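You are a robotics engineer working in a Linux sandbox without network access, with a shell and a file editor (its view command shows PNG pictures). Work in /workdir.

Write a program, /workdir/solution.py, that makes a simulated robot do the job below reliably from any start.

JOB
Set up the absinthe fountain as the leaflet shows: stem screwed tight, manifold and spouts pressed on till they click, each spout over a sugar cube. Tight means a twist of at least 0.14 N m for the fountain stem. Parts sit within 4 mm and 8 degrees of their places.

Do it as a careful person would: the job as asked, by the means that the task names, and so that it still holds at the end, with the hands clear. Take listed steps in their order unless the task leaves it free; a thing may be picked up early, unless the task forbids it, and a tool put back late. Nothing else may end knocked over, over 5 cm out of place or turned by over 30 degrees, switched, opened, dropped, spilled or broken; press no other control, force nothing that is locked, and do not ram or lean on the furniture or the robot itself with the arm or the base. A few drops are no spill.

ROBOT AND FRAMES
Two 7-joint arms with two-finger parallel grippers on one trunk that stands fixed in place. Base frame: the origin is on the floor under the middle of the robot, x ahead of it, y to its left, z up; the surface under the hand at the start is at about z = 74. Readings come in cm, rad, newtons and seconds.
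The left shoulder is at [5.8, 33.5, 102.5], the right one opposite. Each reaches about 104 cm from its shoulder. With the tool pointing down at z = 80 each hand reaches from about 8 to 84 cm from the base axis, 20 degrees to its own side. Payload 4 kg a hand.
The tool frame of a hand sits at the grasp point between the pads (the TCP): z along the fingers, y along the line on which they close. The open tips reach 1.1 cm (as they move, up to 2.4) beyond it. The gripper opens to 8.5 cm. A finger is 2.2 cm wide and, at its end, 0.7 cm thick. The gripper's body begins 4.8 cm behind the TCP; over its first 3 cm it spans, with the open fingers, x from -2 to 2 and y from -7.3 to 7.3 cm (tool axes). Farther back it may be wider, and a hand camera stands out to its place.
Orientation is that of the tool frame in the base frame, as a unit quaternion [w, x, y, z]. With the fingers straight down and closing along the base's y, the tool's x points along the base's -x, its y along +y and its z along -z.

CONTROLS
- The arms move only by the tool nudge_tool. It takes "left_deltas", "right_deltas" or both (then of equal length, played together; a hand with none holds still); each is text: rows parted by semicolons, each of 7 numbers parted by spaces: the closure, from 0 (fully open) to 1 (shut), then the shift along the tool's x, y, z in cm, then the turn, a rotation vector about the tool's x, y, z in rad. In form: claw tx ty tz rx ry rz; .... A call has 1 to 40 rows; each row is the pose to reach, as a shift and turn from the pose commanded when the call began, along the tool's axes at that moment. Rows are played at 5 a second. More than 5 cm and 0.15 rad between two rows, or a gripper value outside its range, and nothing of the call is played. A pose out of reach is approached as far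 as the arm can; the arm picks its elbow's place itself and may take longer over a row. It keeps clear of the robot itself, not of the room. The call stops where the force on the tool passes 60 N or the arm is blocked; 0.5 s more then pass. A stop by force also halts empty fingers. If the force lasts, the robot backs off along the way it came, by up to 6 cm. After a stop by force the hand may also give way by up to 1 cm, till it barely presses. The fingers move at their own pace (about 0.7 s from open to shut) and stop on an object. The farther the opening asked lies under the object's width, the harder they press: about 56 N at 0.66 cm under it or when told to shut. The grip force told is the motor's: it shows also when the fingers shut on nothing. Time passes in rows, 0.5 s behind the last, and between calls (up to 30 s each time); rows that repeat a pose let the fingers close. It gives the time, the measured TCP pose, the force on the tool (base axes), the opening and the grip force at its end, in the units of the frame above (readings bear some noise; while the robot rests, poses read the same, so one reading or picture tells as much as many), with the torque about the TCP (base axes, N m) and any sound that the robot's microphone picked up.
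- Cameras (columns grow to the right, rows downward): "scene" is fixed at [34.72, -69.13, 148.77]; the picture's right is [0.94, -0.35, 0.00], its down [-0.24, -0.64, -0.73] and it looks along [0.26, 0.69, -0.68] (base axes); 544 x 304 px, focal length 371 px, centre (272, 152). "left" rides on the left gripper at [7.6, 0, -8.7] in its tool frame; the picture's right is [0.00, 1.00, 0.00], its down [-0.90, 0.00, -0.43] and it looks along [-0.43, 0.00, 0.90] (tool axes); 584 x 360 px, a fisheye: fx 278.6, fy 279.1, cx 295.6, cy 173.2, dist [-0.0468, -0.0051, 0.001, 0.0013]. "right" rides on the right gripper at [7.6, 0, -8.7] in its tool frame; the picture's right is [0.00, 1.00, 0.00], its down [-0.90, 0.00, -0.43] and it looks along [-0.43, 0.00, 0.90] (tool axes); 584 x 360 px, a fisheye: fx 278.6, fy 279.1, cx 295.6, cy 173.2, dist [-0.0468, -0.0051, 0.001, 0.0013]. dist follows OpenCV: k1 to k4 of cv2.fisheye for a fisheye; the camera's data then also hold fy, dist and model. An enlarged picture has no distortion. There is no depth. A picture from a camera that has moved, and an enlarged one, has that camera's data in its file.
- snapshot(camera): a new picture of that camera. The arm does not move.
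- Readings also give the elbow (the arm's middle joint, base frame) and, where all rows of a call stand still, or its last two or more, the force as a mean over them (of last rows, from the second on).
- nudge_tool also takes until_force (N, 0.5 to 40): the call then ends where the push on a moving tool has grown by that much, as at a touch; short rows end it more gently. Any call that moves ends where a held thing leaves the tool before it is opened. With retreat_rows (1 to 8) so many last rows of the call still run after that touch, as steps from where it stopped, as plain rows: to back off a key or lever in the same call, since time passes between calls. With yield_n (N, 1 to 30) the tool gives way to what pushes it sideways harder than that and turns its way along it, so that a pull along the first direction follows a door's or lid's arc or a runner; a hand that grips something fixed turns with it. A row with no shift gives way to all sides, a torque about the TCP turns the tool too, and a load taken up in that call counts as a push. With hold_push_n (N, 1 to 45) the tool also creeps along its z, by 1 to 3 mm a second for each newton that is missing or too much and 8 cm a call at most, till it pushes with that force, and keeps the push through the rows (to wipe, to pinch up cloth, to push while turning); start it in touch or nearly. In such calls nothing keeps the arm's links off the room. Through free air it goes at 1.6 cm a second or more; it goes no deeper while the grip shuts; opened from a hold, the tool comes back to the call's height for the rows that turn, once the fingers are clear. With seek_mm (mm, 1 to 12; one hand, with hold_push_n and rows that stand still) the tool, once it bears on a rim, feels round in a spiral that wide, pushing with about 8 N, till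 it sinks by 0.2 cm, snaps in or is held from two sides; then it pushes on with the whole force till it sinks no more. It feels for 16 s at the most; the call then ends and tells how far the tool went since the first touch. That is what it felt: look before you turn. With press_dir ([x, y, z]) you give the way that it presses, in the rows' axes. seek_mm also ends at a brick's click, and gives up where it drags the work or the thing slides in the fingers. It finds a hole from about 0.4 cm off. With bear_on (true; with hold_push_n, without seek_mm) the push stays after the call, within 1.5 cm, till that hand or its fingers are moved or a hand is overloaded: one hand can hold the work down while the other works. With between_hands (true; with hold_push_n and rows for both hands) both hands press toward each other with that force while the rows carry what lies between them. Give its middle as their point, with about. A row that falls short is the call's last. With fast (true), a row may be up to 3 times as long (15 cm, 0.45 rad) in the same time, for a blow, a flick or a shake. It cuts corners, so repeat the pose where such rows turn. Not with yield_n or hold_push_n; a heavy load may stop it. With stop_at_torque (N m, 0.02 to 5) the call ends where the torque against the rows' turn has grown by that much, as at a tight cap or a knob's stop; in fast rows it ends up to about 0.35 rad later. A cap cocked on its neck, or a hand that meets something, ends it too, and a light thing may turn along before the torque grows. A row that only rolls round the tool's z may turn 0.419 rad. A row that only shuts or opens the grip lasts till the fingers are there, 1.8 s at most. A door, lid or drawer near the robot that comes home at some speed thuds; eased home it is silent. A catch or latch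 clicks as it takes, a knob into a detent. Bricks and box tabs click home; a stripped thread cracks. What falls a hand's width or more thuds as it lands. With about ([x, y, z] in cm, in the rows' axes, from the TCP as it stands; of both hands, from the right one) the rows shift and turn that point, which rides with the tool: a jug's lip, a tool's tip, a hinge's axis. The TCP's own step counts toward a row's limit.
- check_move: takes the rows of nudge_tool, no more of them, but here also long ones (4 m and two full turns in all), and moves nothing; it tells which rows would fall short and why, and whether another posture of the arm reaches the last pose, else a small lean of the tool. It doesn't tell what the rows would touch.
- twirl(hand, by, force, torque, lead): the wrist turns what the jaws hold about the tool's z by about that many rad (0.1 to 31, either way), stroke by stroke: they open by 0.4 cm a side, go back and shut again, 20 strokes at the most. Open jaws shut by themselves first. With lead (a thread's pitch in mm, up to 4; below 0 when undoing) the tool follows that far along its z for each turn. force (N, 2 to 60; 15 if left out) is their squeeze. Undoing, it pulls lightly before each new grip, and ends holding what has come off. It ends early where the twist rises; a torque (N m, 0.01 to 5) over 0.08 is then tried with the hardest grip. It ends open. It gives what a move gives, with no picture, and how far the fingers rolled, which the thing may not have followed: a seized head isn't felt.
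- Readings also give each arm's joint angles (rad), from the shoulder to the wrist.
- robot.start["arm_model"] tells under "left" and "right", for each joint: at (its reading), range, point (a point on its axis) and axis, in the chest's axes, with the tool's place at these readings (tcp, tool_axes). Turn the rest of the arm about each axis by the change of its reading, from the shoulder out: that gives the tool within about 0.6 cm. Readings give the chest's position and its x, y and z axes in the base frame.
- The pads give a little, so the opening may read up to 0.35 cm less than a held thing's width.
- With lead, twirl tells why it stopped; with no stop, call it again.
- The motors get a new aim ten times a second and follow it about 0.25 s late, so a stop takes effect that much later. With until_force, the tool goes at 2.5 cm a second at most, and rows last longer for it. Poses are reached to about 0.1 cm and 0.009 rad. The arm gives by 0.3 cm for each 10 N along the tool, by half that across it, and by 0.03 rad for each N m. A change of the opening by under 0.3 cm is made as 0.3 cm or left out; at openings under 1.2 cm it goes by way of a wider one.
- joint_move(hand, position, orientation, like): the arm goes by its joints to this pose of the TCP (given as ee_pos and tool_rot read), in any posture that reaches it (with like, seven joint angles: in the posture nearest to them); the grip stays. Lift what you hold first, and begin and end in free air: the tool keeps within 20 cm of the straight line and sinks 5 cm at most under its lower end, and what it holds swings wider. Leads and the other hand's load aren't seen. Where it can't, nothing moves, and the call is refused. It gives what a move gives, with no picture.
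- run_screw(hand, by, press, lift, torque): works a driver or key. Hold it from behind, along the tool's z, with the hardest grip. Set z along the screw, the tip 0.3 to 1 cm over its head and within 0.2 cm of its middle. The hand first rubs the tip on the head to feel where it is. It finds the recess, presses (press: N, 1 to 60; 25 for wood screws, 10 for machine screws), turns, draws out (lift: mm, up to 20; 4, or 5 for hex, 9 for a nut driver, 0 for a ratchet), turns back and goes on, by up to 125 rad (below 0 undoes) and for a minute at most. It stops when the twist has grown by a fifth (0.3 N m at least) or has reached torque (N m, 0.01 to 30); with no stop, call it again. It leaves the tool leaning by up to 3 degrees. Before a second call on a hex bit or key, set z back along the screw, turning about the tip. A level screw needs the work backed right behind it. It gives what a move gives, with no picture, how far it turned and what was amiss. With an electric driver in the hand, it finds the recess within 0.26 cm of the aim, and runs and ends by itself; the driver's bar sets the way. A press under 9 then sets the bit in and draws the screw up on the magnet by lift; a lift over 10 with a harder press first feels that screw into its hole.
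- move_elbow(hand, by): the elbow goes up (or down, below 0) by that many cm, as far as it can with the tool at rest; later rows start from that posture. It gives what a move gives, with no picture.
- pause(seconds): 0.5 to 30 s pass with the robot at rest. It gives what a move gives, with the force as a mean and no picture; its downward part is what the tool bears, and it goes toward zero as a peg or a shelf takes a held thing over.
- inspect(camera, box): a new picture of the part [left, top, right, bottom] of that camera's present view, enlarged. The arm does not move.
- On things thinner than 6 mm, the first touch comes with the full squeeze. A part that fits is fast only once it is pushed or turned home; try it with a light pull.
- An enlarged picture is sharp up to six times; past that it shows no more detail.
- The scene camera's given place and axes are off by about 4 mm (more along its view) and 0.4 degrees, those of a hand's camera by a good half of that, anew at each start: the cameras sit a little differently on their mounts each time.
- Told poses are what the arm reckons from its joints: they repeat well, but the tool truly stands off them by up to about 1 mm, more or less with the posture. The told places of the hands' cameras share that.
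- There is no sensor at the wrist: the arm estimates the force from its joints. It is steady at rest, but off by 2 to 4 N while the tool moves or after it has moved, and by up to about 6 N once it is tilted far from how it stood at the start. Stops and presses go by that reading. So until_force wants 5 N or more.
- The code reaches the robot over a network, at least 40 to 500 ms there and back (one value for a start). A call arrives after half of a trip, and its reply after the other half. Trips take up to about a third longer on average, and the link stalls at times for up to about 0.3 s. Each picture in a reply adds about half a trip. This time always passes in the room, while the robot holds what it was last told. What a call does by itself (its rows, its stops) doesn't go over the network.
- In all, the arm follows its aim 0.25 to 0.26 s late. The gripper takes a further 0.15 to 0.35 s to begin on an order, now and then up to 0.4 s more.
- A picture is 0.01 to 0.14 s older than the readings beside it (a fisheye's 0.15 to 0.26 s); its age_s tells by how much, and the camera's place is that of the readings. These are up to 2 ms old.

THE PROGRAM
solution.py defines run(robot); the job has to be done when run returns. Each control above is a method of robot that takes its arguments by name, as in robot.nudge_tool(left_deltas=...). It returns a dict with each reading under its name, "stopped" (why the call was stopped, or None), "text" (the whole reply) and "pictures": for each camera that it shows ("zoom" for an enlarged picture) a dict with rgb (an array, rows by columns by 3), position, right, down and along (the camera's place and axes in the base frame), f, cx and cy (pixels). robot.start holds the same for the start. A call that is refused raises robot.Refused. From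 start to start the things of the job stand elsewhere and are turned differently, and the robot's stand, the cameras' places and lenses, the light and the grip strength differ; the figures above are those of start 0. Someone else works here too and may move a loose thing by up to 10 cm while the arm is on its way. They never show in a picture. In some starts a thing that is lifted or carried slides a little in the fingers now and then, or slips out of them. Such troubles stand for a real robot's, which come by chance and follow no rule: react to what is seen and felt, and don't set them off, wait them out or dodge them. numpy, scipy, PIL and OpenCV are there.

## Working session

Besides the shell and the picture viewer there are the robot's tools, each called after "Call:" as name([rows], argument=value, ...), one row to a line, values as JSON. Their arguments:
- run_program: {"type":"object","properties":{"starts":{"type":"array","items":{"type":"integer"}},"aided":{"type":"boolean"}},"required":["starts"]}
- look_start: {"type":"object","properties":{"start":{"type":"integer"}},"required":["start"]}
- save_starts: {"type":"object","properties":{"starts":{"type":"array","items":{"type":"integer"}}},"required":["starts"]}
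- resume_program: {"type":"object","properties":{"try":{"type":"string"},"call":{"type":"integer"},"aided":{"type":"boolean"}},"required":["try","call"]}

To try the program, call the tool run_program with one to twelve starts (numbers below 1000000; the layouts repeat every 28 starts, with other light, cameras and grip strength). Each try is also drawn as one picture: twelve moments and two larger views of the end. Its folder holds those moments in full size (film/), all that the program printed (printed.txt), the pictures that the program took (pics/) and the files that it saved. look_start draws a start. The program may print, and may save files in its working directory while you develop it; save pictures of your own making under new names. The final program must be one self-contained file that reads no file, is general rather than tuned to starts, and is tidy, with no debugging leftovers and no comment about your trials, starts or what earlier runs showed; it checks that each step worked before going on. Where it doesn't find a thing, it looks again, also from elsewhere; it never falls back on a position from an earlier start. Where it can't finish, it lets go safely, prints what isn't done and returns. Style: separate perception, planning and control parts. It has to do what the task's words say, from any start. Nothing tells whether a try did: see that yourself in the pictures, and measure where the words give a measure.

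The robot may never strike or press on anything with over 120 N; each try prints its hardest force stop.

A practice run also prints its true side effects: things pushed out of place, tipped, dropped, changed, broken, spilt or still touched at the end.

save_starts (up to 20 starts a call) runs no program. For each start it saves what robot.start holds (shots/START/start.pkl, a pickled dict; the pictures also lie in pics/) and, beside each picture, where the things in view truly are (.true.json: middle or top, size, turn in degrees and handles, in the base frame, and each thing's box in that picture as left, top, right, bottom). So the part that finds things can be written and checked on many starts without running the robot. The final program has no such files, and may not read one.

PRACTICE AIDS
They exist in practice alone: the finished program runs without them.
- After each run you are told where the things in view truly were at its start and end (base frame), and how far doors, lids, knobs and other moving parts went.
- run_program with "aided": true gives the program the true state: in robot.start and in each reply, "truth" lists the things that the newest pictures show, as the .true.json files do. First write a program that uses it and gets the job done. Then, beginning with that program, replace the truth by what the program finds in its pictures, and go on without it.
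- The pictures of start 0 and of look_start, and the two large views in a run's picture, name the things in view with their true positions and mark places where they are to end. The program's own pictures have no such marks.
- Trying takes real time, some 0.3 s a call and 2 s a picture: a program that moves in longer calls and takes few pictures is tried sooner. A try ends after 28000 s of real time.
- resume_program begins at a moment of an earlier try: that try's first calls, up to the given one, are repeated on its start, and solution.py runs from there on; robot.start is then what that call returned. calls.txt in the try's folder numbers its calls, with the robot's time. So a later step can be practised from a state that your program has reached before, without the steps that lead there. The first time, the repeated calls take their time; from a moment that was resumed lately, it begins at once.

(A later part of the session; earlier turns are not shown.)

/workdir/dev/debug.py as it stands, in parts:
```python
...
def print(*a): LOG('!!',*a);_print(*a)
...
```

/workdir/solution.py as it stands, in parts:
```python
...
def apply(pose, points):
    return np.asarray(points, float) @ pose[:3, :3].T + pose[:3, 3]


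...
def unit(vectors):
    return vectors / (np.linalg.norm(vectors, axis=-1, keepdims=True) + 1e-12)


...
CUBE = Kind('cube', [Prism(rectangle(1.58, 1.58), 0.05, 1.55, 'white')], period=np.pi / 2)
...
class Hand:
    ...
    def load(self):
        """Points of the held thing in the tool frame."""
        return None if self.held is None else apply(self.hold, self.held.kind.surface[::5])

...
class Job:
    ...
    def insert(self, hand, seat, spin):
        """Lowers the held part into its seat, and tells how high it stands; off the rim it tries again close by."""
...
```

View /workdir/tmp/m.png

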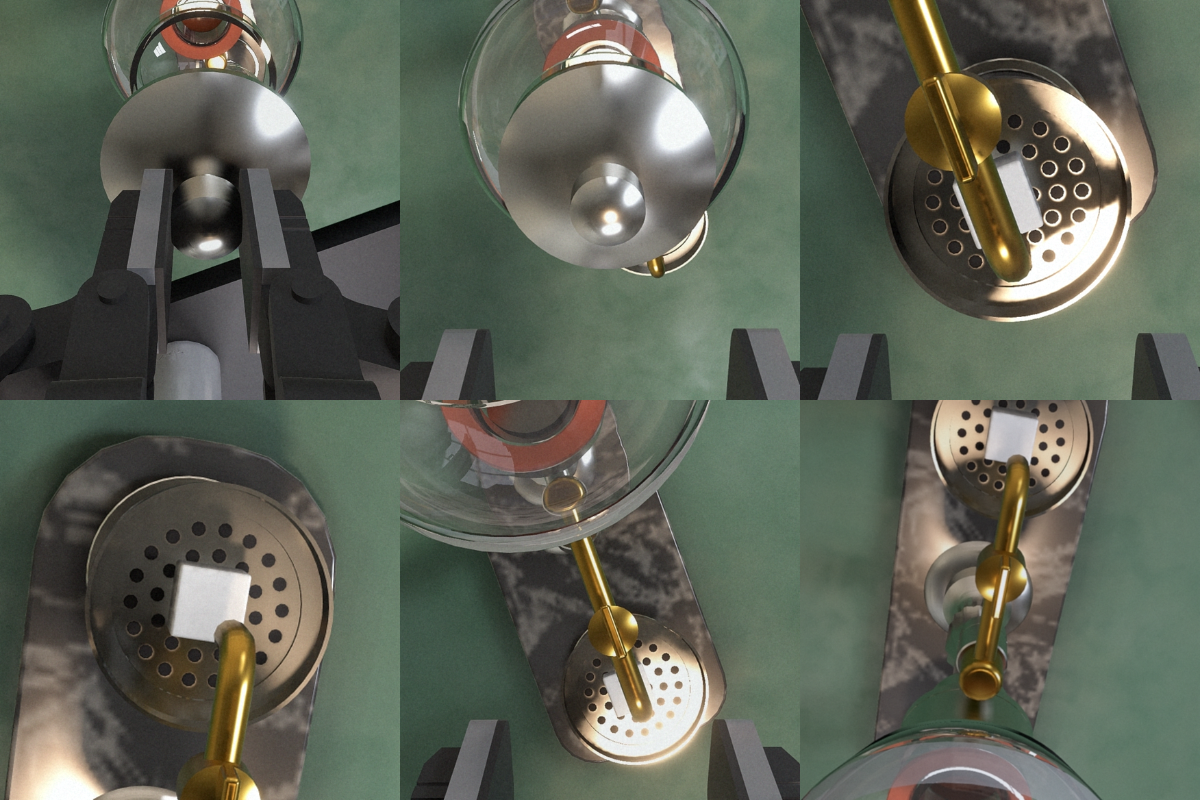

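```bash
cd /workdir; for d in runs/048_start56 runs/048_start61; do echo $d; awk '/== plan cube/{p=1} p' $d/log.txt | cut -c1-230 | head -64; done
```

```text
runs/048_start56
== plan cube 68.4 -5.7 76.8 L2.5 w1.6 tilt 15 > L2.8 w1.6 tilt 15 final 50.8 21.0 84.0
#221 551.9 l nudge  p=49.23 2.56 93.42 F=0.9 0.3 0.2 g=2.48/0.0 
#222 554.9 l joint  p=67.03 -3.52 86.94 F=-0.5 0.2 1.2 g=2.48/0.2 
#223    sight_loose/sight cube s=0.73 (was 0.33) moved -0.47 -0.28 0.00 1.5deg c=67.94 -6.01 76.80 tilt=0.0 yaw=120.4 | TRUE d=-0.16 -0.01 0.00 tilt=0 yaw=-59.0 z=[76.0, 77.6]
#224 556.2 l nudge  p=66.98 -4.44 84.00 F=-0.1 0.1 2.4 g=2.48/0.1 
#225 557.8 l nudge until_force=9 p=67.32 -5.00 81.61 F=-0.2 0.4 1.9 g=2.48/0.0 
#226    pick/sight_between_fingers cube s=0.74 (was 0.52) moved 0.03 -0.02 0.00 0.0deg c=67.97 -6.04 76.80 tilt=0.0 yaw=120.4 | TRUE d=-0.13 -0.04 0.00 tilt=0 yaw=-59.0 z=[76.0, 77.6]
#227 560.0 l nudge until_force=9 p=67.72 -5.58 79.27 F=-0.6 0.8 1.8 g=2.48/0.1 
#228    pick/sight_between_fingers cube s=0.63 (was 0.34) moved 0.00 0.03 0.00 0.8deg c=67.97 -6.01 76.80 tilt=0.0 yaw=121.2 | TRUE d=-0.13 -0.01 0.00 tilt=0 yaw=-59.0 z=[76.0, 77.6]
#229 561.5 l nudge  p=67.72 -5.57 79.27 F=-0.6 0.9 1.8 g=1.58/16.3 
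#230 562.9 l nudge  p=67.67 -5.52 85.16 F=0.3 -1.0 -0.5 g=1.58/16.4 
#231 565.4 l joint  p=59.08 7.92 95.49 F=2.1 -1.3 0.0 g=1.58/16.1 
#232 567.9 l joint  p=44.26 20.79 93.33 F=2.5 -1.2 0.8 g=1.58/16.3 
#233    sight_support/sight grille s=0.74 (was 0.56) moved 0.04 -0.06 0.00 0.0deg c=50.85 20.96 84.15 tilt=0.0 yaw=91.8 | TRUE d=-0.05 -0.04 0.05 tilt=0 yaw=131.0 z=[83.3, 85.0]
#234 569.7 l nudge  p=50.40 20.87 93.28 F=-0.5 -0.9 0.5 g=1.58/15.9 
#235    insert/sight_held cube s=0.25 (was 0.11) moved -0.07 -0.00 -0.02 0.0deg c=50.82 20.89 90.79 tilt=0.1 yaw=-178.0 | TRUE d=-0.18 -0.01 -0.01 tilt=0 yaw=1.0 z=[90.0, 91.6]
#236 572.4 l nudge until_force=9 p=50.38 20.90 88.76 F=1.2 -0.9 2.4 g=1.58/16.9 
#237 575.5 l nudge until_force=6 p=50.44 20.87 87.27 F=0.1 -1.3 4.2 g=1.58/15.9 
#238 576.7 l nudge  p=50.44 20.89 87.15 F=0.9 -1.0 1.2 g=2.44/0.0 
#239 578.5 l nudge  p=48.32 20.85 94.89 F=1.7 -1.4 -0.1 g=2.44/0.0 
#240    genexpr/sight_fitted grille s=0.68 (was 0.59) moved -0.02 0.02 0.00 0.0deg c=50.83 20.98 84.15 tilt=0.0 yaw=91.8 | TRUE d=-0.07 -0.02 0.05 tilt=0 yaw=131.0 z=[83.3, 85.0]
#240    genexpr/sight_fitted cube s=0.70 (was 0.38) moved 0.09 -0.08 0.00 0.3deg c=50.92 20.90 84.85 tilt=0.0 yaw=91.6 | TRUE d=-0.08 -0.00 0.05 tilt=0 yaw=1.0 z=[84.0, 85.6]
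== plan cube 70.6 -8.7 76.8 R2.1 w1.6 tilt 0 > R2.0 w1.6 tilt 0 final 51.4 1.4 84.0
#241 580.7 r nudge  p=33.02 -45.97 106.02 F=-0.4 0.7 -1.2 g=2.44/0.1 
#242 590.5 l joint  p=33.01 45.95 106.02 F=1.8 -1.8 -0.6 g=2.44/0.0 
#243 597.8 r joint  p=70.55 -8.65 87.01 F=-0.6 -0.2 -1.0 g=2.44/0.1 
#244    sight_loose/sight cube s=0.64 (was 0.23) moved -0.11 -0.46 0.00 3.4deg c=70.47 -9.15 76.80 tilt=0.0 yaw=-136.5 | TRUE d=0.07 -0.15 0.00 tilt=0 yaw=-45.0 z=[76.0, 77.6]
#245 599.2 r nudge  p=70.49 -9.18 84.06 F=0.2 0.4 -0.6 g=2.44/0.0 
#246 601.0 r nudge until_force=9 p=70.46 -9.15 81.51 F=-0.3 0.3 -1.3 g=2.44/0.0 
#247    pick/sight_between_fingers cube s=0.53 (was 0.49) moved 0.03 -0.01 0.00 3.5deg c=70.50 -9.16 76.80 tilt=0.0 yaw=-133.0 | TRUE d=0.10 -0.16 0.00 tilt=0 yaw=-45.0 z=[76.0, 77.6]
#248 603.1 r nudge until_force=9 p=70.54 -9.15 79.05 F=-0.2 -0.5 -1.0 g=2.44/0.0 
#249    pick/sight_between_fingers cube s=0.44 (was 0.37) moved 0.01 0.01 0.00 2.3deg c=70.52 -9.15 76.80 tilt=0.0 yaw=-135.3 | TRUE d=0.12 -0.15 0.00 tilt=0 yaw=-45.0 z=[76.0, 77.6]
#250 604.5 r nudge  p=70.52 -9.14 79.06 F=-0.2 -0.6 -1.0 g=1.58/15.7 
#251 606.3 r nudge  p=70.50 -9.16 85.08 F=-0.6 0.7 -1.2 g=1.58/15.9 
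#252 608.8 r joint  p=59.17 -1.57 93.92 F=0.3 0.2 -0.8 g=1.58/16.0 
#253 611.2 r joint  p=45.41 1.22 93.11 F=0.0 0.1 -2.1 g=1.58/16.0 
#254    sight_support/sight grille s=0.69 (was 0.45) moved 0.25 -0.14 0.00 0.0deg c=51.61 1.27 84.15 tilt=0.0 yaw=91.8 | TRUE d=0.01 -0.13 0.05 tilt=0 yaw=134.0 z=[83.3, 85.0]
#255 613.0 r nudge  p=51.60 1.25 93.05 F=-1.7 0.7 -1.7 g=1.58/16.0 
#256    insert/sight_held cube s=0.10 (was 0.07) moved 0.04 0.00 -0.00 0.0deg c=51.62 1.25 90.79 tilt=0.3 yaw=-178.2 | TRUE d=-0.08 -0.05 -0.01 tilt=0 yaw=-86.0 z=[90.0, 91.6]
#257 615.9 r nudge until_force=9 p=51.59 1.27 88.55 F=-0.1 -0.6 -0.4 g=1.58/16.2 
#258 618.9 r nudge until_force=6 p=51.61 1.26 87.13 F=0.1 -0.7 0.9 g=1.58/16.0 
#259 620.2 r nudge  p=51.57 1.25 86.91 F=-0.4 0.2 -1.8 g=2.44/0.0 
#260 621.8 r nudge  p=51.58 1.30 94.86 F=0.1 0.6 -1.2 g=2.41/0.1 
#261    genexpr/sight_fitted grille s=0.72 (was 0.60) moved -0.01 -0.03 0.00 0.0deg c=51.60 1.24 84.15 tilt=0.0 yaw=91.8 | TRUE d=0.10 -0.26 0.05 tilt=0 yaw=134.0 z=[83.3, 85.0]
#261    genexpr/sight_fitted cube s=0.78 (was 0.33) moved 0.17 -0.18 0.00 2.5deg c=51.77 1.05 84.85 tilt=0.0 yaw=94.3 | TRUE d=0.07 -0.25 0.05 tilt=0 yaw=-86.0 z=[84.0, 85.6]
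#262 632.5 r joint  p=32.98 -46.02 106.02 F=0.3 0.7 -1.3 g=2.44/0.1 
#263 641.4 l joint  p=50.03 2.25 93.75 F=0.8 0.7 -0.2 g=2.44/0.1 
#264    genexpr/sight_fitted grille s=0.70 (was 0.51) moved -0.18 0.16 0.00 0.0deg c=51.42 1.40 84.15 tilt=0.0 yaw=91.8 | TRUE d=-0.08 -0.10 0.05 tilt=0 yaw=134.0 z=[83.3, 85.0]
#264    genexpr/sight_fitted cube s=0.76 (was 0.29) moved 0.17 -0.17 0.00 2.4deg c=51.59 1.22 84.85 tilt=0.0 yaw=94.3 | TRUE d=-0.11 -0.08 0.05 tilt=0 yaw=-86.0 z=[84.0, 85.6]
#265 643.8 l joint  p=48.99 21.45 93.80 F=0.8 -1.8 -0.2 g=2.44/0.1 
#266    genexpr/sight_fitted grille s=0.70 (was 0.48) moved 0.02 -0.06 0.00 0.0deg c=50.85 20.92 84.15 tilt=0.0 yaw=91.8 | TRUE d=-0.05 -0.08 0.05 tilt=0 yaw=131.0 z=[83.3, 85.0]
#266    genexpr/sight_fitted cube s=0.80 (was 0.55) moved 0.09 -0.08 0.00 0.1deg c=50.94 20.84 84.85 tilt=0.0 yaw=91.9 | TRUE d=-0.06 -0.06 0.05 tilt=0 yaw=1.0 z=[84.0, 85.6]
#267 646.2 l joint  p=49.91 2.35 93.80 F=1.4 0.1 0.3 g=2.44/0.1 
#268    genexpr/sight_fitted grille s=0.70 (was 0.47) moved 0.02 0.07 0.00 0.0deg c=51.44 1.47 84.15 tilt=0.0 yaw=91.8 | TRUE d=-0.06 -0.03 0.05 tilt=0 yaw=134.0 z=[83.3, 85.0]
#268    genexpr/sight_fitted cube s=0.75 (was 0.31) moved 0.17 -0.18 0.00 1.7deg c=51.61 1.30 84.85 tilt=0.0 yaw=93.5 | TRUE d=-0.09 -0.00 0.05 tilt=0 yaw=-86.0 z=[84.0, 85.6]
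#269 655.6 l joint  p=33.02 45.98 106.03 F=1.9 0.0 -1.0 g=2.44/0.0 
== real 715 calls 269
runs/048_start61
== plan cube 70.7 -13.4 76.8 L3.6 w1.6 tilt 30 > L3.8 w1.6 tilt 30 final 72.2 24.7 84.0
#199 492.5 l nudge  p=69.44 5.43 93.89 F=-0.6 -2.5 -2.4 g=2.48/0.0 
#200 496.9 l joint  p=69.91 -8.47 86.04 F=0.7 -1.6 -2.5 g=2.48/0.1 
#201    sight_loose/sight cube s=0.74 (was 0.31) moved -0.23 -0.01 0.00 1.2deg c=70.49 -13.41 76.80 tilt=0.0 yaw=98.3 | TRUE d=-0.01 0.09 0.00 tilt=0 yaw=-82.0 z=[76.0, 77.6]
#202 498.4 l nudge  p=69.97 -9.93 83.41 F=0.4 -3.8 -3.3 g=2.48/0.0 
#203 500.0 l nudge until_force=9 p=70.14 -11.12 81.21 F=-1.0 -2.5 -2.8 g=2.48/0.1 
#204    pick/sight_between_fingers cube s=0.65 (was 0.42) moved -0.00 -0.10 0.00 0.1deg c=70.49 -13.51 76.80 tilt=0.0 yaw=98.2 | TRUE d=-0.01 -0.01 0.00 tilt=0 yaw=-82.0 z=[76.0, 77.6]
#205 502.1 l nudge until_force=9 p=70.30 -12.45 79.02 F=-0.8 -2.4 -2.4 g=2.48/0.1 
#206    pick/sight_between_fingers cube s=0.56 (was 0.41) moved -0.01 0.06 0.00 0.3deg c=70.48 -13.45 76.80 tilt=0.0 yaw=97.9 | TRUE d=-0.02 0.05 0.00 tilt=0 yaw=-82.0 z=[76.0, 77.6]
#207 503.6 l nudge  p=70.30 -12.47 79.09 F=-0.2 -3.1 -3.1 g=1.59/19.3 
#208 505.1 l nudge  p=70.33 -12.46 85.07 F=0.8 -0.9 -3.0 g=1.59/19.6 
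#209 506.2 l joint  p=70.45 -12.34 89.05 F=-1.7 -3.2 -3.4 g=1.59/18.9 
#210 510.5 l joint  p=65.19 25.70 97.10 F=0.6 -2.8 -1.8 g=1.59/19.1 
#211 511.6 l joint  p=65.24 25.67 93.11 F=0.6 -1.1 0.5 g=1.59/19.5 
#212    sight_support/sight grille s=0.64 (was 0.51) moved 0.00 0.08 0.00 0.0deg c=72.19 24.73 84.15 tilt=0.0 yaw=82.0 | TRUE d=-0.01 -0.07 0.05 tilt=0 yaw=67.0 z=[83.3, 85.0]
#213 513.4 l nudge  p=71.22 24.93 93.08 F=1.4 -2.3 -0.1 g=1.59/19.3 
#214    insert/sight_held cube s=0.20 (was 0.02) moved 0.16 -0.02 0.09 0.0deg c=72.37 24.76 90.89 tilt=0.1 yaw=171.9 | TRUE d=0.07 -0.04 -0.01 tilt=0 yaw=-8.0 z=[90.1, 91.7]
#215 516.3 l nudge until_force=9 p=71.04 24.94 88.53 F=0.9 -2.7 -0.8 g=1.59/19.5 
#216 519.3 l nudge until_force=6 p=71.08 24.88 87.06 F=0.0 -2.4 3.7 g=1.59/19.0 
#217 520.5 l nudge  p=71.06 24.90 86.80 F=0.6 -2.9 1.8 g=2.52/0.1 
#218 522.0 l nudge  p=67.13 25.47 93.79 F=0.9 -2.5 -0.2 g=2.52/0.0 
#219    genexpr/sight_fitted grille s=0.63 (was 0.48) moved 0.08 -0.01 0.00 0.0deg c=72.28 24.72 84.15 tilt=0.0 yaw=82.0 | TRUE d=0.08 -0.08 0.05 tilt=0 yaw=67.0 z=[83.3, 85.0]
#219    genexpr/sight_fitted cube s=0.67 (was 0.40) moved -0.00 0.08 0.00 0.4deg c=72.28 24.80 84.85 tilt=0.0 yaw=81.5 | TRUE d=0.08 -0.10 0.05 tilt=0 yaw=-8.0 z=[84.0, 85.6]
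== plan cube 71.7 -17.1 76.8 R2.4 w1.6 tilt 15 > R3.1 w1.6 tilt 15 final 69.4 5.4 84.0
#220 523.6 r nudge  p=33.02 -45.99 105.99 F=0.2 -0.9 0.1 g=2.48/0.0 
#221 532.1 l joint  p=32.95 46.01 105.98 F=1.2 -2.1 -1.7 g=2.52/0.1 
#222 539.9 r joint  p=69.33 -18.21 87.01 F=1.1 0.3 0.4 g=2.48/0.1 
#223    sight_loose/sight cube s=0.69 (was 0.25) moved -0.46 -0.02 0.00 3.2deg c=71.24 -17.14 76.80 tilt=0.0 yaw=-158.1 | TRUE d=-0.26 -0.04 0.00 tilt=0 yaw=-68.0 z=[76.0, 77.6]
#224 541.2 r nudge  p=69.52 -17.85 84.10 F=0.2 0.5 1.0 g=2.48/0.2 
#225 543.0 r nudge until_force=9 p=70.17 -17.62 81.63 F=1.0 0.3 0.7 g=2.48/0.1 
#226    pick/sight_between_fingers cube s=0.72 (was 0.53) moved 0.04 -0.00 0.00 0.3deg c=71.28 -17.14 76.80 tilt=0.0 yaw=-158.5 | TRUE d=-0.22 -0.04 0.00 tilt=0 yaw=-68.0 z=[76.0, 77.6]
#227 545.2 r nudge until_force=9 p=70.72 -17.37 79.29 F=0.3 -1.2 1.9 g=2.48/0.0 
#228    pick/sight_between_fingers cube s=0.68 (was 0.54) moved -0.00 -0.03 0.00 0.9deg c=71.28 -17.17 76.80 tilt=0.0 yaw=-157.5 | TRUE d=-0.22 -0.07 0.00 tilt=0 yaw=-68.0 z=[76.0, 77.6]
#229 546.7 r nudge  p=70.72 -17.38 79.30 F=0.3 -1.3 1.9 g=1.59/19.0 
#230 548.3 r nudge  p=70.68 -17.38 85.26 F=0.6 -0.4 1.0 g=1.59/19.1 
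#231 552.3 r joint  p=62.88 6.34 93.32 F=-0.1 -0.4 -0.4 g=1.59/19.2 
#232    sight_support/sight grille s=0.69 (was 0.48) moved -0.15 0.10 0.00 0.0deg c=69.23 5.52 84.15 tilt=0.0 yaw=82.0 | TRUE d=-0.17 0.02 0.05 tilt=0 yaw=114.0 z=[83.3, 85.0]
#233 553.9 r nudge  p=68.63 5.56 93.28 F=0.2 0.1 0.9 g=1.59/18.8 
#234    insert/sight_held cube s=0.24 (was 0.15) moved -0.06 0.01 -0.02 0.0deg c=69.15 5.49 90.76 tilt=0.3 yaw=172.1 | TRUE d=-0.25 -0.01 -0.04 tilt=0 yaw=-99.0 z=[90.0, 91.6]
#235 556.6 r nudge until_force=9 p=68.70 5.60 88.79 F=0.9 0.8 0.3 g=1.59/19.5 
#236 559.6 r nudge until_force=6 p=68.74 5.62 87.33 F=0.2 -0.9 4.5 g=1.59/19.3 
#237 560.8 r nudge  p=68.68 5.61 87.17 F=-0.2 0.0 0.6 g=2.52/0.1 
#238 562.4 r nudge  p=66.61 5.98 94.93 F=-0.6 -0.8 1.0 g=2.52/0.1 
#239    genexpr/sight_fitted grille s=0.66 (was 0.53) moved 0.06 -0.00 0.00 0.0deg c=69.29 5.52 84.15 tilt=0.0 yaw=82.0 | TRUE d=-0.11 0.02 0.05 tilt=0 yaw=115.0 z=[83.3, 85.0]
#239    genexpr/sight_fitted cube s=0.72 (was 0.61) moved 0.07 0.00 0.00 1.0deg c=69.36 5.52 84.85 tilt=0.0 yaw=81.0 | TRUE d=-0.14 0.02 0.05 tilt=0 yaw=-99.0 z=[84.0, 85.6]
#240 568.8 r joint  p=59.38 -30.58 108.57 F=0.8 0.2 1.3 g=2.52/0.1 
#241 574.7 r joint  p=32.96 -46.02 106.00 F=1.1 1.3 0.8 g=2.52/0.1 
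#242 583.6 l joint  p=70.44 24.96 93.76 F=-0.4 -3.3 -1.1 g=2.52/0.1 
#243    genexpr/sight_fitted grille s=0.67 (was 0.58) moved 0.03 0.01 0.00 0.0deg c=72.31 24.73 84.15 tilt=0.0 yaw=82.0 | TRUE d=0.11 -0.07 0.05 tilt=0 yaw=67.0 z=[83.3, 85.0]
#243    genexpr/sight_fitted cube s=0.53 (was 0.23) moved -0.01 0.10 0.00 0.1deg c=72.29 24.83 84.85 tilt=0.0 yaw=82.1 | TRUE d=0.09 -0.07 0.05 tilt=0 yaw=-8.0 z=[84.0, 85.6]
#244 585.9 l joint  p=67.58 6.22 93.75 F=1.1 -2.0 -2.2 g=2.52/0.0 
#245    genexpr/sight_fitted grille s=0.64 (was 0.43) moved 0.13 -0.03 0.00 0.0deg c=69.42 5.49 84.15 tilt=0.0 yaw=82.0 | TRUE d=0.02 -0.01 0.05 tilt=0 yaw=115.0 z=[83.3, 85.0]
#245    genexpr/sight_fitted cube s=0.66 (was 0.45) moved 0.07 -0.00 0.00 1.2deg c=69.49 5.49 84.85 tilt=0.0 yaw=80.8 | TRUE d=-0.01 -0.01 0.05 tilt=0 yaw=-99.0 z=[84.0, 85.6]
#246 594.6 l joint  p=33.00 46.03 106.03 F=0.8 -4.6 -1.7 g=2.52/0.1 
== real 662 calls 246
```

```bash
cd /workdir; cat > tmp/cb.py <<'EOF'
import glob,pickle,re,sys,numpy as np
sys.path.insert(0,'/workdir');sys.dont_write_bytecode=True
from solution import *
np.set_printoptions(precision=2,suppress=True,linewidth=200)
rows=[]
for d in sorted(glob.glob('/workdir/runs/04[4578]_*')):
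    try: R=pickle.load(open(d+'/rec.pkl','rb'))
    except Exception: continue
    for i,r in enumerate(R):
        if r['kind']=='cube' and r['who'][1]=='insert':
            nxt=[q for q in R[i+1:i+3]]
            if len(nxt)==2 and nxt[0]['kind']=='grille' and nxt[1]['kind']=='cube' and nxt[1]['who'][0]=='sight_fitted':
                g,c=nxt[0]['P'],nxt[1]['P']
                off=(c[:3,3]-g[:3,3])[:2]
                v=r['view']
                if not rows: print([k for k in v])
                eye=np.array(v['eye']);mid=apply(r['P'],CUBE.middle)
                ax=v['axes'] if 'axes' in v else None
                a=unit((eye-mid)[:2]);b=np.array([-a[1],a[0]])
                mv=(apply(r['P'],CUBE.middle)-apply(r['pose'],CUBE.middle))[:2]
                tc=nxt[1]['truth'];tg=nxt[0]['truth']
                t=None
                if tc and tg:
                    tc=min(tc,key=lambda t:np.linalg.norm(c[:3,3]-t['centre']));tg=min(tg,key=lambda t:np.linalg.norm(c[:3,3]-t['centre']))
                    t=(np.array(tc['centre'])-tg['centre'])[:2]
                hd=np.linalg.norm((eye-mid)[:2])
                rows.append((off@a,off@b,mv@a,hd,r['s'],*off,*(t if t is not None else (np.nan,np.nan))))
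                print(d[-12:],r['n'],np.array(rows[-1]))
A=np.array(rows);print('along-cam, across, held-fit move, cam dist, s, dx, dy, true dx, dy');print(np.nanmean(A,0));print(np.nanstd(A,0))
print('corr move/off',np.corrcoef(A[:,0],A[:,2])[0,1], np.polyfit(A[:,2],A[:,0],1))
print(np.sort(np.hypot(A[:,0],A[:,1])))
EOF
python3 tmp/cb.py
```

```text
['pose', 'focal', 'centre', 'distortion', 'size', 'rgb', 'tool', 'valid']Traceback (most recent call last):
  File "/workdir/tmp/cb.py", line 17, in <module>
    eye=np.array(v['eye']);mid=apply(r['P'],CUBE.middle)
                 ~^^^^^^^
KeyError: 'eye'
```

```bash
cd /workdir; sed -i "s/eye=np.array(v\['eye'\])/eye=np.array(v['pose'])[:3,3]/" tmp/cb.py; python3 tmp/cb.py
```

```text
['pose', 'focal', 'centre', 'distortion', 'size', 'rgb', 'tool', 'valid']
044_start112 223 [ 0.07  0.04 -0.    4.58  0.26 -0.04  0.07  0.    0.1 ]
044_start112 241 [ 0.17 -0.13 -0.03  7.67  0.37  0.17 -0.13  0.1  -0.1 ]
044_start114 218 [-0.07 -0.08  0.05  4.61  0.09 -0.06 -0.08 -0.1   0.  ]
044_start114 235 [ 0.06 -0.24 -0.28  4.55  0.2   0.23  0.07  0.2   0.1 ]
044_start116 203 [ 0.07 -0.08  0.05  4.59  0.22  0.1   0.    0.1   0.  ]
044_start116 220 [-0.02 -0.07  0.05  4.56  0.25  0.04 -0.06  0.   -0.1 ]
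044_start119 234 [ 0.07 -0.04  0.01  4.59  0.12  0.07 -0.03  0.1   0.  ]
044_start119 252 [ 0.03 -0.14 -0.16  7.83  0.14  0.14  0.03  0.1   0.1 ]
/044_start89 239 [ 0.03 -0.05  0.03  1.47  0.15  0.01 -0.06  0.   -0.1 ]
/044_start89 257 [-0.    0.17  0.    4.45  0.35  0.02  0.17  0.    0.2 ]
/044_start92 196 [ 0.19  0.08 -0.05  7.31  0.16  0.16  0.13  0.1   0.2 ]
/044_start92 213 [0.08 0.07 0.03 7.26 0.22 0.06 0.09 0.   0.1 ]
/044_start93 224 [ 0.03 -0.05 -0.05  4.3   0.09  0.03 -0.05  0.   -0.1 ]
/044_start93 242 [ 0.01 -0.11  0.02  7.28  0.44  0.02 -0.11  0.   -0.1 ]
/044_start94 191 [-0.01  0.09  0.06  4.39  0.18 -0.09 -0.   -0.1   0.  ]
/044_start94 211 [ 0.03 -0.02  0.05  1.21  0.28  0.03 -0.03  0.    0.  ]
045_start113 216 [ 0.01 -0.1  -0.08  7.64  0.16  0.03 -0.1   0.   -0.1 ]
045_start113 236 [ 0.06 -0.19 -0.06  7.58  0.15  0.1  -0.17  0.1  -0.2 ]
045_start115 216 [-0.   -0.2   0.11  7.4   0.14 -0.01 -0.2   0.   -0.2 ]
045_start115 235 [ 0.04  0.01 -0.15  7.47  0.28 -0.01  0.04  0.    0.1 ]
045_start117 211 [-0.03 -0.05  0.07  1.21  0.17 -0.04 -0.05  0.   -0.1 ]
045_start117 231 [-0.03 -0.02 -0.03  4.21  0.32 -0.04 -0.02  0.   -0.1 ]
045_start118 208 [-0.05 -0.14  0.03  4.57  0.15 -0.05 -0.14  0.   -0.2 ]
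045_start118 227 [ 0.   -0.02 -0.08  4.61  0.26  0.02  0.    0.    0.  ]
045_start120 208 [ 0.12 -0.25 -0.07  7.71  0.1   0.18 -0.22  0.2  -0.2 ]
045_start120 239 [-0.12 -0.03  0.01  7.79  0.2  -0.11 -0.06 -0.1   0.  ]
045_start120 259 [ 0.09 -0.21 -0.04  7.7   0.13  0.14 -0.19  0.2  -0.2 ]
045_start121 221 [ 0.   -0.13 -0.03  4.65  0.2   0.01 -0.13  0.1  -0.2 ]
045_start121 241 [-0.05 -0.09  0.04  7.56  0.28 -0.04 -0.1   0.   -0.1 ]
045_start122 202 [ 0.05 -0.08 -0.23  4.49  0.18  0.09  0.04  0.1   0.  ]
045_start122 224 [0.09 0.05 0.06 1.12 0.26 0.1  0.03 0.1  0.  ]
045_start123 220 [ 0.07  0.11 -0.05  4.29  0.09  0.07  0.11  0.1   0.1 ]
045_start123 240 [ 0.16  0.12 -0.12  7.49  0.09  0.15  0.12  0.1   0.2 ]
/047_start20 213 [-0.03  0.06 -0.    4.45  0.16 -0.01  0.07  0.    0.1 ]
/047_start20 233 [-0.01  0.01 -0.05  7.67  0.23 -0.01 -0.01  0.    0.1 ]
/047_start48 213 [ 0.04  0.01 -0.04  4.81  0.13  0.04  0.    0.1   0.  ]
/047_start48 233 [-0.02  0.02 -0.09  7.42  0.22 -0.02 -0.02  0.    0.  ]
/048_start20 251 [-0.06  0.01  0.04  4.37  0.2  -0.06  0.03  0.    0.  ]
/048_start20 271 [ 0.05 -0.01  0.01  7.77  0.23  0.03  0.04  0.    0.1 ]
/048_start48 213 [-0.01  0.07 -0.01  4.85  0.19  0.    0.07  0.    0.1 ]
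/048_start48 233 [ 0.05 -0.02 -0.06  7.44  0.31  0.03  0.05  0.    0.1 ]
/048_start56 235 [ 0.09 -0.08 -0.07  4.76  0.25  0.09 -0.08  0.1  -0.1 ]
/048_start56 256 [ 0.16 -0.19  0.04  7.57  0.1   0.17 -0.18  0.2  -0.2 ]
/048_start57 225 [ 0.08 -0.06  0.2   7.43  0.12  0.09 -0.04  0.1   0.  ]
/048_start57 245 [ 0.06 -0.06  0.01  7.57  0.21  0.07 -0.05  0.1   0.  ]
/048_start59 215 [-0.08  0.08 -0.18  7.67  0.19 -0.08  0.08  0.    0.1 ]
/048_start59 234 [ 0.02 -0.05  0.1   7.67  0.36  0.05  0.02  0.    0.  ]
/048_start61 214 [-0.02  0.08  0.16  1.2   0.2  -0.    0.08  0.    0.1 ]
/048_start61 234 [ 0.06  0.01 -0.06  4.03  0.24  0.07  0.    0.1   0.  ]
/048_start63 228 [ 0.06 -0.1   0.02  4.73  0.13  0.06 -0.1   0.   -0.1 ]
/048_start63 252 [-0.15  0.15  0.12  7.54  0.17 -0.15 -0.15 -0.2  -0.1 ]
/048_start66 228 [ 0.05  0.07  0.24  4.33  0.18 -0.07  0.06 -0.1   0.1 ]
/048_start66 247 [ 0.08  0.07  0.19  1.24  0.13 -0.08  0.07 -0.1   0.1 ]
along-cam, across, held-fit move, cam dist, s, dx, dy, true dx, dy
[ 0.03 -0.03 -0.01  5.52  0.2   0.03 -0.02  0.03 -0.01]
[0.07 0.1  0.1  2.1  0.08 0.08 0.09 0.08 0.11]
corr move/off -0.13684106580857605 [-0.09  0.03]
[0.01 0.02 0.03 0.04 0.04 0.04 0.04 0.05 0.06 0.06 0.06 0.06 0.06 0.06 0.07 0.07 0.07 0.07 0.08 0.08 0.08 0.08 0.09 0.09 0.1  0.1  0.1  0.1  0.1  0.1  0.11 0.11 0.11 0.11 0.11 0.12 0.12 0.13 0.13
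 0.13 0.15 0.15 0.17 0.2  0.2  0.2  0.21 0.21 0.21 0.23 0.24 0.25 0.28]
```

```bash
cd /workdir; md5sum solution.py tmp/final_v2.py; ls runs | grep -E "start(140|142|143|145|146|149|150|153)$"
```

```text
e7529af2c8d4075fa1cf6da49a37f2ed  solution.py
e7529af2c8d4075fa1cf6da49a37f2ed  tmp/final_v2.py
```

Call:
run_program(starts=[140,142,143,145,146,149,150,153])

```text
start 140: the program ran to its end; ended at 1185 s after 481 calls; force stops 0; side effects: none; picture: runs/050_start140/film.png
truly, at the start (base frame, cm): fountain base middle [51.2, 11.3, 75.5], turned -88.0 degrees; absinthe glass middle [76.8, 37.5, 78.4], turned 29.0 degrees; sugar grille middle [77.4, 17.0, 74.8], turned 146.0 degrees; sugar cube middle [68.1, -5.9, 76.8], turned -59.0 degrees; absinthe glass middle [67.3, 58.1, 78.4], turned 40.0 degrees; sugar grille middle [56.5, 45.2, 74.8], turned 159.0 degrees; sugar cube middle [70.4, -8.9, 76.8], turned -45.0 degrees; drip spout middle [67.3, 6.2, 74.7], turned 24.0 degrees; drip spout middle [67.6, 14.3, 74.7], turned 10.0 degrees; rubber seal middle [55.3, -13.9, 75.5], turned 82.0 degrees; water globe middle [78.1, -32.3, 79.5], turned -93.0 degrees; fountain lid middle [56.5, -32.9, 76.0], turned 6.0 degrees; fountain stem middle [80.7, 46.6, 75.6], turned 170.0 degrees; manifold middle [46.9, -13.5, 76.5], turned 113.0 degrees; spout block middle [68.3, -8.2, 75.0], turned -52.0 degrees
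truly, at the end (base frame, cm): fountain base middle [51.2, 11.3, 75.5], turned -88.0 degrees; absinthe glass middle [50.9, 21.1, 79.6], turned 16.0 degrees; sugar grille middle [51.5, 1.7, 84.1], turned 133.0 degrees; sugar cube middle [51.1, 21.1, 84.8], turned 2.0 degrees; absinthe glass middle [51.5, 1.6, 79.6], turned -3.0 degrees; sugar grille middle [51.0, 21.2, 84.1], turned 130.0 degrees; sugar cube middle [51.6, 1.7, 84.8], turned -88.0 degrees; drip spout middle [51.4, 4.9, 90.0], turned -88.0 degrees; drip spout middle [51.0, 17.8, 90.0], turned 92.0 degrees; rubber seal middle [51.3, 11.3, 90.9], turned 99.0 degrees; water globe middle [51.3, 11.3, 96.1], turned -47.0 degrees; fountain lid middle [51.3, 11.3, 102.9], turned 53.0 degrees; fountain stem middle [51.2, 11.3, 82.0], turned 49.0 degrees; manifold middle [51.2, 11.3, 89.3], turned 91.0 degrees

start 142: the program ran to its end; ended at 1209 s after 519 calls; force stops 0; side effects: none; picture: runs/050_start142/film.png
truly, at the start (base frame, cm): fountain base middle [46.9, 18.4, 75.5], turned 5.0 degrees; absinthe glass middle [43.0, 36.5, 78.4], turned -150.0 degrees; sugar grille middle [75.9, 23.2, 74.8], turned -31.0 degrees; sugar cube middle [73.0, -5.6, 76.8], turned -97.0 degrees; absinthe glass middle [60.9, 63.2, 78.4], turned 105.0 degrees; sugar grille middle [55.5, 38.5, 74.8], turned 51.0 degrees; sugar cube middle [73.0, -9.4, 76.8], turned -83.0 degrees; drip spout middle [78.9, 0.4, 74.7], turned -104.0 degrees; drip spout middle [39.4, -7.3, 74.7], turned 111.0 degrees; rubber seal middle [49.9, -17.9, 75.5], turned -144.0 degrees; water globe middle [69.1, -30.8, 79.5], turned 30.0 degrees; fountain lid middle [46.1, -30.8, 76.0], turned -6.0 degrees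; fountain stem middle [70.4, 9.4, 75.6], turned 107.0 degrees; manifold middle [57.3, -2.5, 76.5], turned -30.0 degrees; spout block middle [71.8, -7.5, 75.0], turned -90.0 degrees
truly, at the end (base frame, cm): fountain base middle [46.9, 18.4, 75.5], turned 5.0 degrees; absinthe glass middle [56.7, 19.3, 79.6], turned -155.0 degrees; sugar grille middle [37.1, 17.7, 84.1], turned -43.0 degrees; sugar cube middle [56.7, 19.3, 84.8], turned -84.0 degrees; absinthe glass middle [37.1, 17.6, 79.6], turned 50.0 degrees; sugar grille middle [56.8, 19.3, 84.1], turned 41.0 degrees; sugar cube middle [37.3, 17.7, 84.8], turned 4.0 degrees; drip spout middle [40.4, 17.8, 90.0], turned -175.0 degrees; drip spout middle [53.3, 18.9, 90.0], turned 5.0 degrees; rubber seal middle [46.9, 18.4, 90.9], turned -127.0 degrees; water globe middle [46.9, 18.4, 96.1], turned 80.0 degrees; fountain lid middle [46.9, 18.4, 102.9], turned 29.0 degrees; fountain stem middle [46.9, 18.4, 82.0], turned 110.0 degrees; manifold middle [46.9, 18.4, 89.3], turned 5.0 degrees
Setback: the glass is no longer at the fingers.

start 143: the program ran to its end; ended at 1230 s after 518 calls; force stops 0; side effects: none; picture: runs/050_start143/film.png
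truly, at the start (base frame, cm): fountain base middle [43.7, 10.5, 75.5], turned -1.0 degrees; absinthe glass middle [64.0, 16.6, 78.4], turned 123.0 degrees; sugar grille middle [52.2, 23.0, 74.8], turned 173.0 degrees; sugar cube middle [65.9, -8.5, 76.8], turned -96.0 degrees; absinthe glass middle [53.5, 50.0, 78.4], turned -34.0 degrees; sugar grille middle [54.7, 62.7, 74.8], turned 90.0 degrees; sugar cube middle [66.0, -12.3, 76.8], turned -82.0 degrees; drip spout middle [65.0, 7.6, 74.7], turned -32.0 degrees; drip spout middle [53.8, -5.5, 74.7], turned 119.0 degrees; rubber seal middle [62.3, -33.9, 75.5], turned 130.0 degrees; water globe middle [54.6, -18.0, 79.5], turned -180.0 degrees; fountain lid middle [41.0, -12.3, 76.0], turned -82.0 degrees; fountain stem middle [57.7, 36.5, 75.6], turned 66.0 degrees; manifold middle [76.5, -18.5, 76.5], turned 77.0 degrees; spout block middle [64.8, -10.5, 75.0], turned -89.0 degrees
truly, at the end (base frame, cm): fountain base middle [43.7, 10.4, 75.5], turned -1.0 degrees; absinthe glass middle [53.6, 10.3, 79.6], turned 110.0 degrees; sugar grille middle [53.7, 10.3, 84.1], turned 157.0 degrees; sugar cube middle [53.7, 10.4, 84.8], turned 178.0 degrees; absinthe glass middle [33.8, 10.8, 79.6], turned -84.0 degrees; sugar grille middle [33.9, 10.8, 84.1], turned 56.0 degrees; sugar cube middle [34.0, 10.8, 84.8], turned -2.0 degrees; drip spout middle [50.1, 10.2, 90.0], turned -2.0 degrees; drip spout middle [37.2, 10.6, 90.0], turned 178.0 degrees; rubber seal middle [43.7, 10.5, 90.9], turned 176.0 degrees; water globe middle [43.7, 10.5, 96.1], turned -151.0 degrees; fountain lid middle [43.7, 10.5, 102.9], turned -68.0 degrees; fountain stem middle [43.7, 10.4, 82.0], turned 122.0 degrees; manifold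 middle [43.7, 10.4, 89.3], turned 178.0 degrees; violet bottle middle [59.0, -67.5, 81.0], turned -60.0 degrees
Setback: the grille slipped out of the left hand.

start 145: the program ran to its end; ended at 1351 s after 590 calls; force stops 0; side effects: none; picture: runs/050_start145/film.png
truly, at the start (base frame, cm): fountain base middle [70.7, 15.0, 75.5], turned 82.0 degrees; absinthe glass middle [75.2, 47.8, 78.4], turned -43.0 degrees; sugar grille middle [58.4, -2.2, 74.8], turned 108.0 degrees; sugar cube middle [70.5, -13.5, 76.8], turned -82.0 degrees; absinthe glass middle [45.7, 22.9, 78.4], turned -152.0 degrees; sugar grille middle [73.4, 36.3, 74.8], turned 90.0 degrees; sugar cube middle [71.5, -17.1, 76.8], turned -68.0 degrees; drip spout middle [57.9, 6.4, 74.7], turned 26.0 degrees; drip spout middle [78.2, -14.9, 74.7], turned -77.0 degrees; rubber seal middle [63.9, -30.4, 75.5], turned -153.0 degrees; water globe middle [74.8, -32.3, 79.5], turned -19.0 degrees; fountain lid middle [39.5, -14.3, 76.0], turned -39.0 degrees; fountain stem middle [47.3, 34.0, 75.6], turned -133.0 degrees; manifold middle [56.7, -14.4, 76.5], turned 29.0 degrees; spout block middle [69.8, -15.6, 75.0], turned -75.0 degrees
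truly, at the end (base frame, cm): fountain base middle [70.7, 15.0, 75.5], turned 82.0 degrees; absinthe glass middle [72.1, 24.7, 79.6], turned -81.0 degrees; sugar grille middle [69.4, 5.4, 84.1], turned 115.0 degrees; sugar cube middle [72.1, 24.7, 84.8], turned -9.0 degrees; absinthe glass middle [69.4, 5.3, 79.6], turned -160.0 degrees; sugar grille middle [72.2, 24.8, 84.1], turned 67.0 degrees; sugar cube middle [69.3, 5.5, 84.8], turned -98.0 degrees; drip spout middle [71.6, 21.5, 90.0], turned 83.0 degrees; drip spout middle [69.8, 8.6, 90.0], turned -98.0 degrees; rubber seal middle [70.7, 15.0, 90.9], turned -114.0 degrees; water globe middle [70.7, 15.0, 96.1], turned 18.0 degrees; fountain lid middle [70.7, 14.9, 102.9], turned -17.0 degrees; fountain stem middle [70.7, 15.0, 82.0], turned -111.0 degrees; manifold middle [70.7, 15.0, 89.3], turned 82.0 degrees
Setback: there are too few good views of the lid.

start 146: the program ran to its end; ended at 1083 s after 496 calls; force stops 0; side effects: none; picture: runs/050_start146/film.png
truly, at the start (base frame, cm): fountain base middle [48.9, 14.3, 75.5], turned 2.0 degrees; absinthe glass middle [65.4, 26.4, 78.4], turned -155.0 degrees; sugar grille middle [50.7, 44.6, 74.8], turned -39.0 degrees; sugar cube middle [74.2, -2.3, 76.8], turned -91.0 degrees; absinthe glass middle [50.8, 58.0, 78.4], turned 119.0 degrees; sugar grille middle [73.3, 45.3, 74.8], turned -26.0 degrees; sugar cube middle [74.6, -6.1, 76.8], turned -77.0 degrees; drip spout middle [76.1, 28.8, 74.7], turned -115.0 degrees; drip spout middle [72.5, 10.3, 74.7], turned -19.0 degrees; rubber seal middle [38.4, -12.1, 75.5], turned -142.0 degrees; water globe middle [60.7, -13.4, 79.5], turned -97.0 degrees;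 fountain lid middle [73.4, -34.1, 76.0], turned -109.0 degrees; fountain stem middle [57.1, 2.5, 75.6], turned -166.0 degrees; manifold middle [56.8, -26.1, 76.5], turned -98.0 degrees
truly, at the end (base frame, cm): fountain base middle [48.8, 14.5, 75.5], turned 0.0 degrees; absinthe glass middle [58.7, 14.5, 79.6], turned -169.0 degrees; sugar grille middle [58.7, 14.5, 84.1], turned -68.0 degrees; sugar cube middle [58.7, 14.5, 84.8], turned -90.0 degrees; absinthe glass middle [39.1, 14.5, 79.6], turned 59.0 degrees; sugar grille middle [39.0, 14.5, 84.1], turned -75.0 degrees; sugar cube middle [39.1, 14.5, 84.8], turned 0.0 degrees; drip spout middle [42.4, 14.4, 90.0], turned 180.0 degrees; drip spout middle [55.3, 14.6, 90.0], turned 1.0 degrees; water globe middle [48.9, 14.4, 96.1], turned -67.0 degrees; fountain lid middle [49.0, 14.4, 102.9], turned -64.0 degrees; fountain stem middle [48.8, 14.5, 82.0], turned -91.0 degrees; manifold middle [48.8, 14.5, 89.3], turned 1.0 degrees
Setback: the spout is no longer at the fingers.

start 149: the program ran to its end; ended at 1352 s after 506 calls; force stops 0; side effects: none; picture: runs/050_start149/film.png
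truly, at the start (base frame, cm): fountain base middle [59.9, 5.6, 75.5], turned -84.0 degrees; absinthe glass middle [56.6, 30.1, 78.4], turned 139.0 degrees; sugar grille middle [65.3, 39.7, 74.8], turned 153.0 degrees; sugar cube middle [74.2, -10.4, 76.8], turned -102.0 degrees; absinthe glass middle [56.1, 56.4, 78.4], turned 120.0 degrees; sugar grille middle [78.3, 47.1, 74.8], turned -73.0 degrees; sugar cube middle [73.9, -14.2, 76.8], turned -88.0 degrees; drip spout middle [56.8, -34.7, 74.7], turned 94.0 degrees; drip spout middle [68.7, -36.2, 74.7], turned 30.0 degrees; rubber seal middle [39.9, -27.9, 75.5], turned -138.0 degrees; water globe middle [35.5, -7.3, 79.5], turned 129.0 degrees; fountain lid middle [44.8, 10.7, 76.0], turned -77.0 degrees; fountain stem middle [71.1, 29.9, 75.6], turned -2.0 degrees; manifold middle [46.8, 20.7, 76.5], turned -7.0 degrees; spout block middle [72.8, -12.2, 75.0], turned -95.0 degrees
truly, at the end (base frame, cm): fountain base middle [59.9, 5.6, 75.5], turned -84.0 degrees; absinthe glass middle [58.9, 15.3, 79.6], turned 115.0 degrees; sugar grille middle [59.0, 15.4, 84.1], turned 144.0 degrees; sugar cube middle [59.1, 15.2, 84.8], turned -84.0 degrees; absinthe glass middle [61.0, -4.1, 79.6], turned 51.0 degrees; sugar grille middle [61.0, -4.2, 84.1], turned -112.0 degrees; sugar cube middle [61.1, -4.2, 84.8], turned -85.0 degrees; drip spout middle [60.5, -0.9, 90.0], turned -85.0 degrees; drip spout middle [59.3, 12.0, 90.0], turned 95.0 degrees; rubber seal middle [60.0, 5.6, 90.9], turned -60.0 degrees; water globe middle [60.0, 5.5, 96.1], turned 71.0 degrees; fountain lid middle [60.1, 5.5, 102.9], turned -72.0 degrees; fountain stem middle [59.9, 5.6, 82.0], turned 111.0 degrees; manifold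 middle [59.9, 5.6, 89.3], turned -85.0 degrees
Setback: the globe is no longer at the fingers.

start 150: the program ran to its end; ended at 1208 s after 572 calls; force stops 0; side effects: none; picture: runs/050_start150/film.png
truly, at the start (base frame, cm): fountain base middle [54.4, 24.6, 75.5], turned -8.0 degrees; absinthe glass middle [52.0, 37.8, 78.4], turned -141.0 degrees; sugar grille middle [65.9, 47.6, 74.8], turned 96.0 degrees; sugar cube middle [69.9, -13.0, 76.8], turned -99.0 degrees; absinthe glass middle [57.3, 52.5, 78.4], turned 66.0 degrees; sugar grille middle [75.8, 35.7, 74.8], turned -70.0 degrees; sugar cube middle [69.8, -16.8, 76.8], turned -85.0 degrees; drip spout middle [78.8, -7.2, 74.7], turned 126.0 degrees; drip spout middle [37.9, -27.3, 74.7], turned -7.0 degrees; rubber seal middle [59.1, -34.2, 75.5], turned -149.0 degrees; water globe middle [76.3, -35.0, 79.5], turned -120.0 degrees; fountain lid middle [57.7, -16.4, 76.0], turned -120.0 degrees; fountain stem middle [71.9, 6.8, 75.6], turned -160.0 degrees; manifold middle [53.9, 7.1, 76.5], turned -62.0 degrees; spout block middle [68.6, -14.9, 75.0], turned -92.0 degrees
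truly, at the end (base frame, cm): fountain base middle [54.4, 24.6, 75.5], turned -10.0 degrees; absinthe glass middle [44.7, 26.2, 79.6], turned -151.0 degrees; sugar grille middle [44.8, 26.3, 84.1], turned 64.0 degrees; sugar cube middle [44.9, 26.3, 84.8], turned -10.0 degrees; absinthe glass middle [64.1, 22.9, 79.6], turned 41.0 degrees; sugar grille middle [64.1, 22.8, 84.1], turned -81.0 degrees; sugar cube middle [64.1, 22.7, 84.8], turned -99.0 degrees; drip spout middle [48.0, 25.7, 90.0], turned 171.0 degrees; drip spout middle [60.8, 23.5, 90.0], turned -9.0 degrees; rubber seal middle [54.4, 24.6, 90.9], turned -118.0 degrees; water globe middle [54.5, 24.6, 96.1], turned -68.0 degrees; fountain lid middle [54.5, 24.6, 102.9], turned -84.0 degrees; fountain stem middle [54.4, 24.6, 82.0], turned -95.0 degrees; manifold middle [54.4, 24.6, 89.3], turned -11.0 degrees
Setback: the grille slipped out of the left hand.
Setback: the globe is no longer at the fingers.

start 153: the program ran to its end; ended at 1057 s after 487 calls; force stops 0; side effects: none; picture: runs/050_start153/film.png
truly, at the start (base frame, cm): fountain base middle [61.0, 10.2, 75.5], turned 168.0 degrees; absinthe glass middle [64.2, 34.6, 78.4], turned -26.0 degrees; sugar grille middle [42.7, 24.5, 74.8], turned 47.0 degrees; sugar cube middle [67.2, -6.1, 76.8], turned -99.0 degrees; absinthe glass middle [71.8, 50.3, 78.4], turned 42.0 degrees; sugar grille middle [53.2, 35.3, 74.8], turned -117.0 degrees; sugar cube middle [67.1, -9.9, 76.8], turned -85.0 degrees; drip spout middle [39.9, -13.3, 74.7], turned 161.0 degrees; drip spout middle [79.5, -13.4, 74.7], turned -156.0 degrees; rubber seal middle [45.8, -26.5, 75.5], turned -72.0 degrees; water globe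 middle [72.6, -27.2, 79.5], turned -63.0 degrees; fountain lid middle [46.8, -2.2, 76.0], turned -178.0 degrees; fountain stem middle [61.9, 24.0, 75.6], turned -11.0 degrees; manifold middle [37.9, 10.2, 76.5], turned -133.0 degrees; spout block middle [65.9, -8.0, 75.0], turned -92.0 degrees
truly, at the end (base frame, cm): fountain base middle [61.0, 10.2, 75.5], turned 168.0 degrees; absinthe glass middle [51.4, 12.3, 79.6], turned -53.0 degrees; sugar grille middle [51.4, 12.3, 84.1], turned 36.0 degrees; sugar cube middle [51.5, 12.3, 84.8], turned -102.0 degrees; absinthe glass middle [70.6, 8.2, 79.6], turned 1.0 degrees; sugar grille middle [70.7, 8.3, 84.1], turned -128.0 degrees; sugar cube middle [70.7, 8.3, 84.8], turned -102.0 degrees; drip spout middle [54.6, 11.5, 90.0], turned 169.0 degrees; drip spout middle [67.3, 8.9, 90.0], turned -12.0 degrees; rubber seal middle [61.0, 10.2, 90.9], turned 36.0 degrees; water globe middle [61.1, 10.3, 96.1], turned -30.0 degrees; fountain lid middle [61.1, 10.2, 102.9], turned -160.0 degrees; fountain stem middle [61.0, 10.2, 82.0], turned -95.0 degrees; manifold middle [61.0, 10.2, 89.3], turned 168.0 degrees; violet bottle middle [59.0, -67.5, 81.0], turned -60.0 degrees
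```

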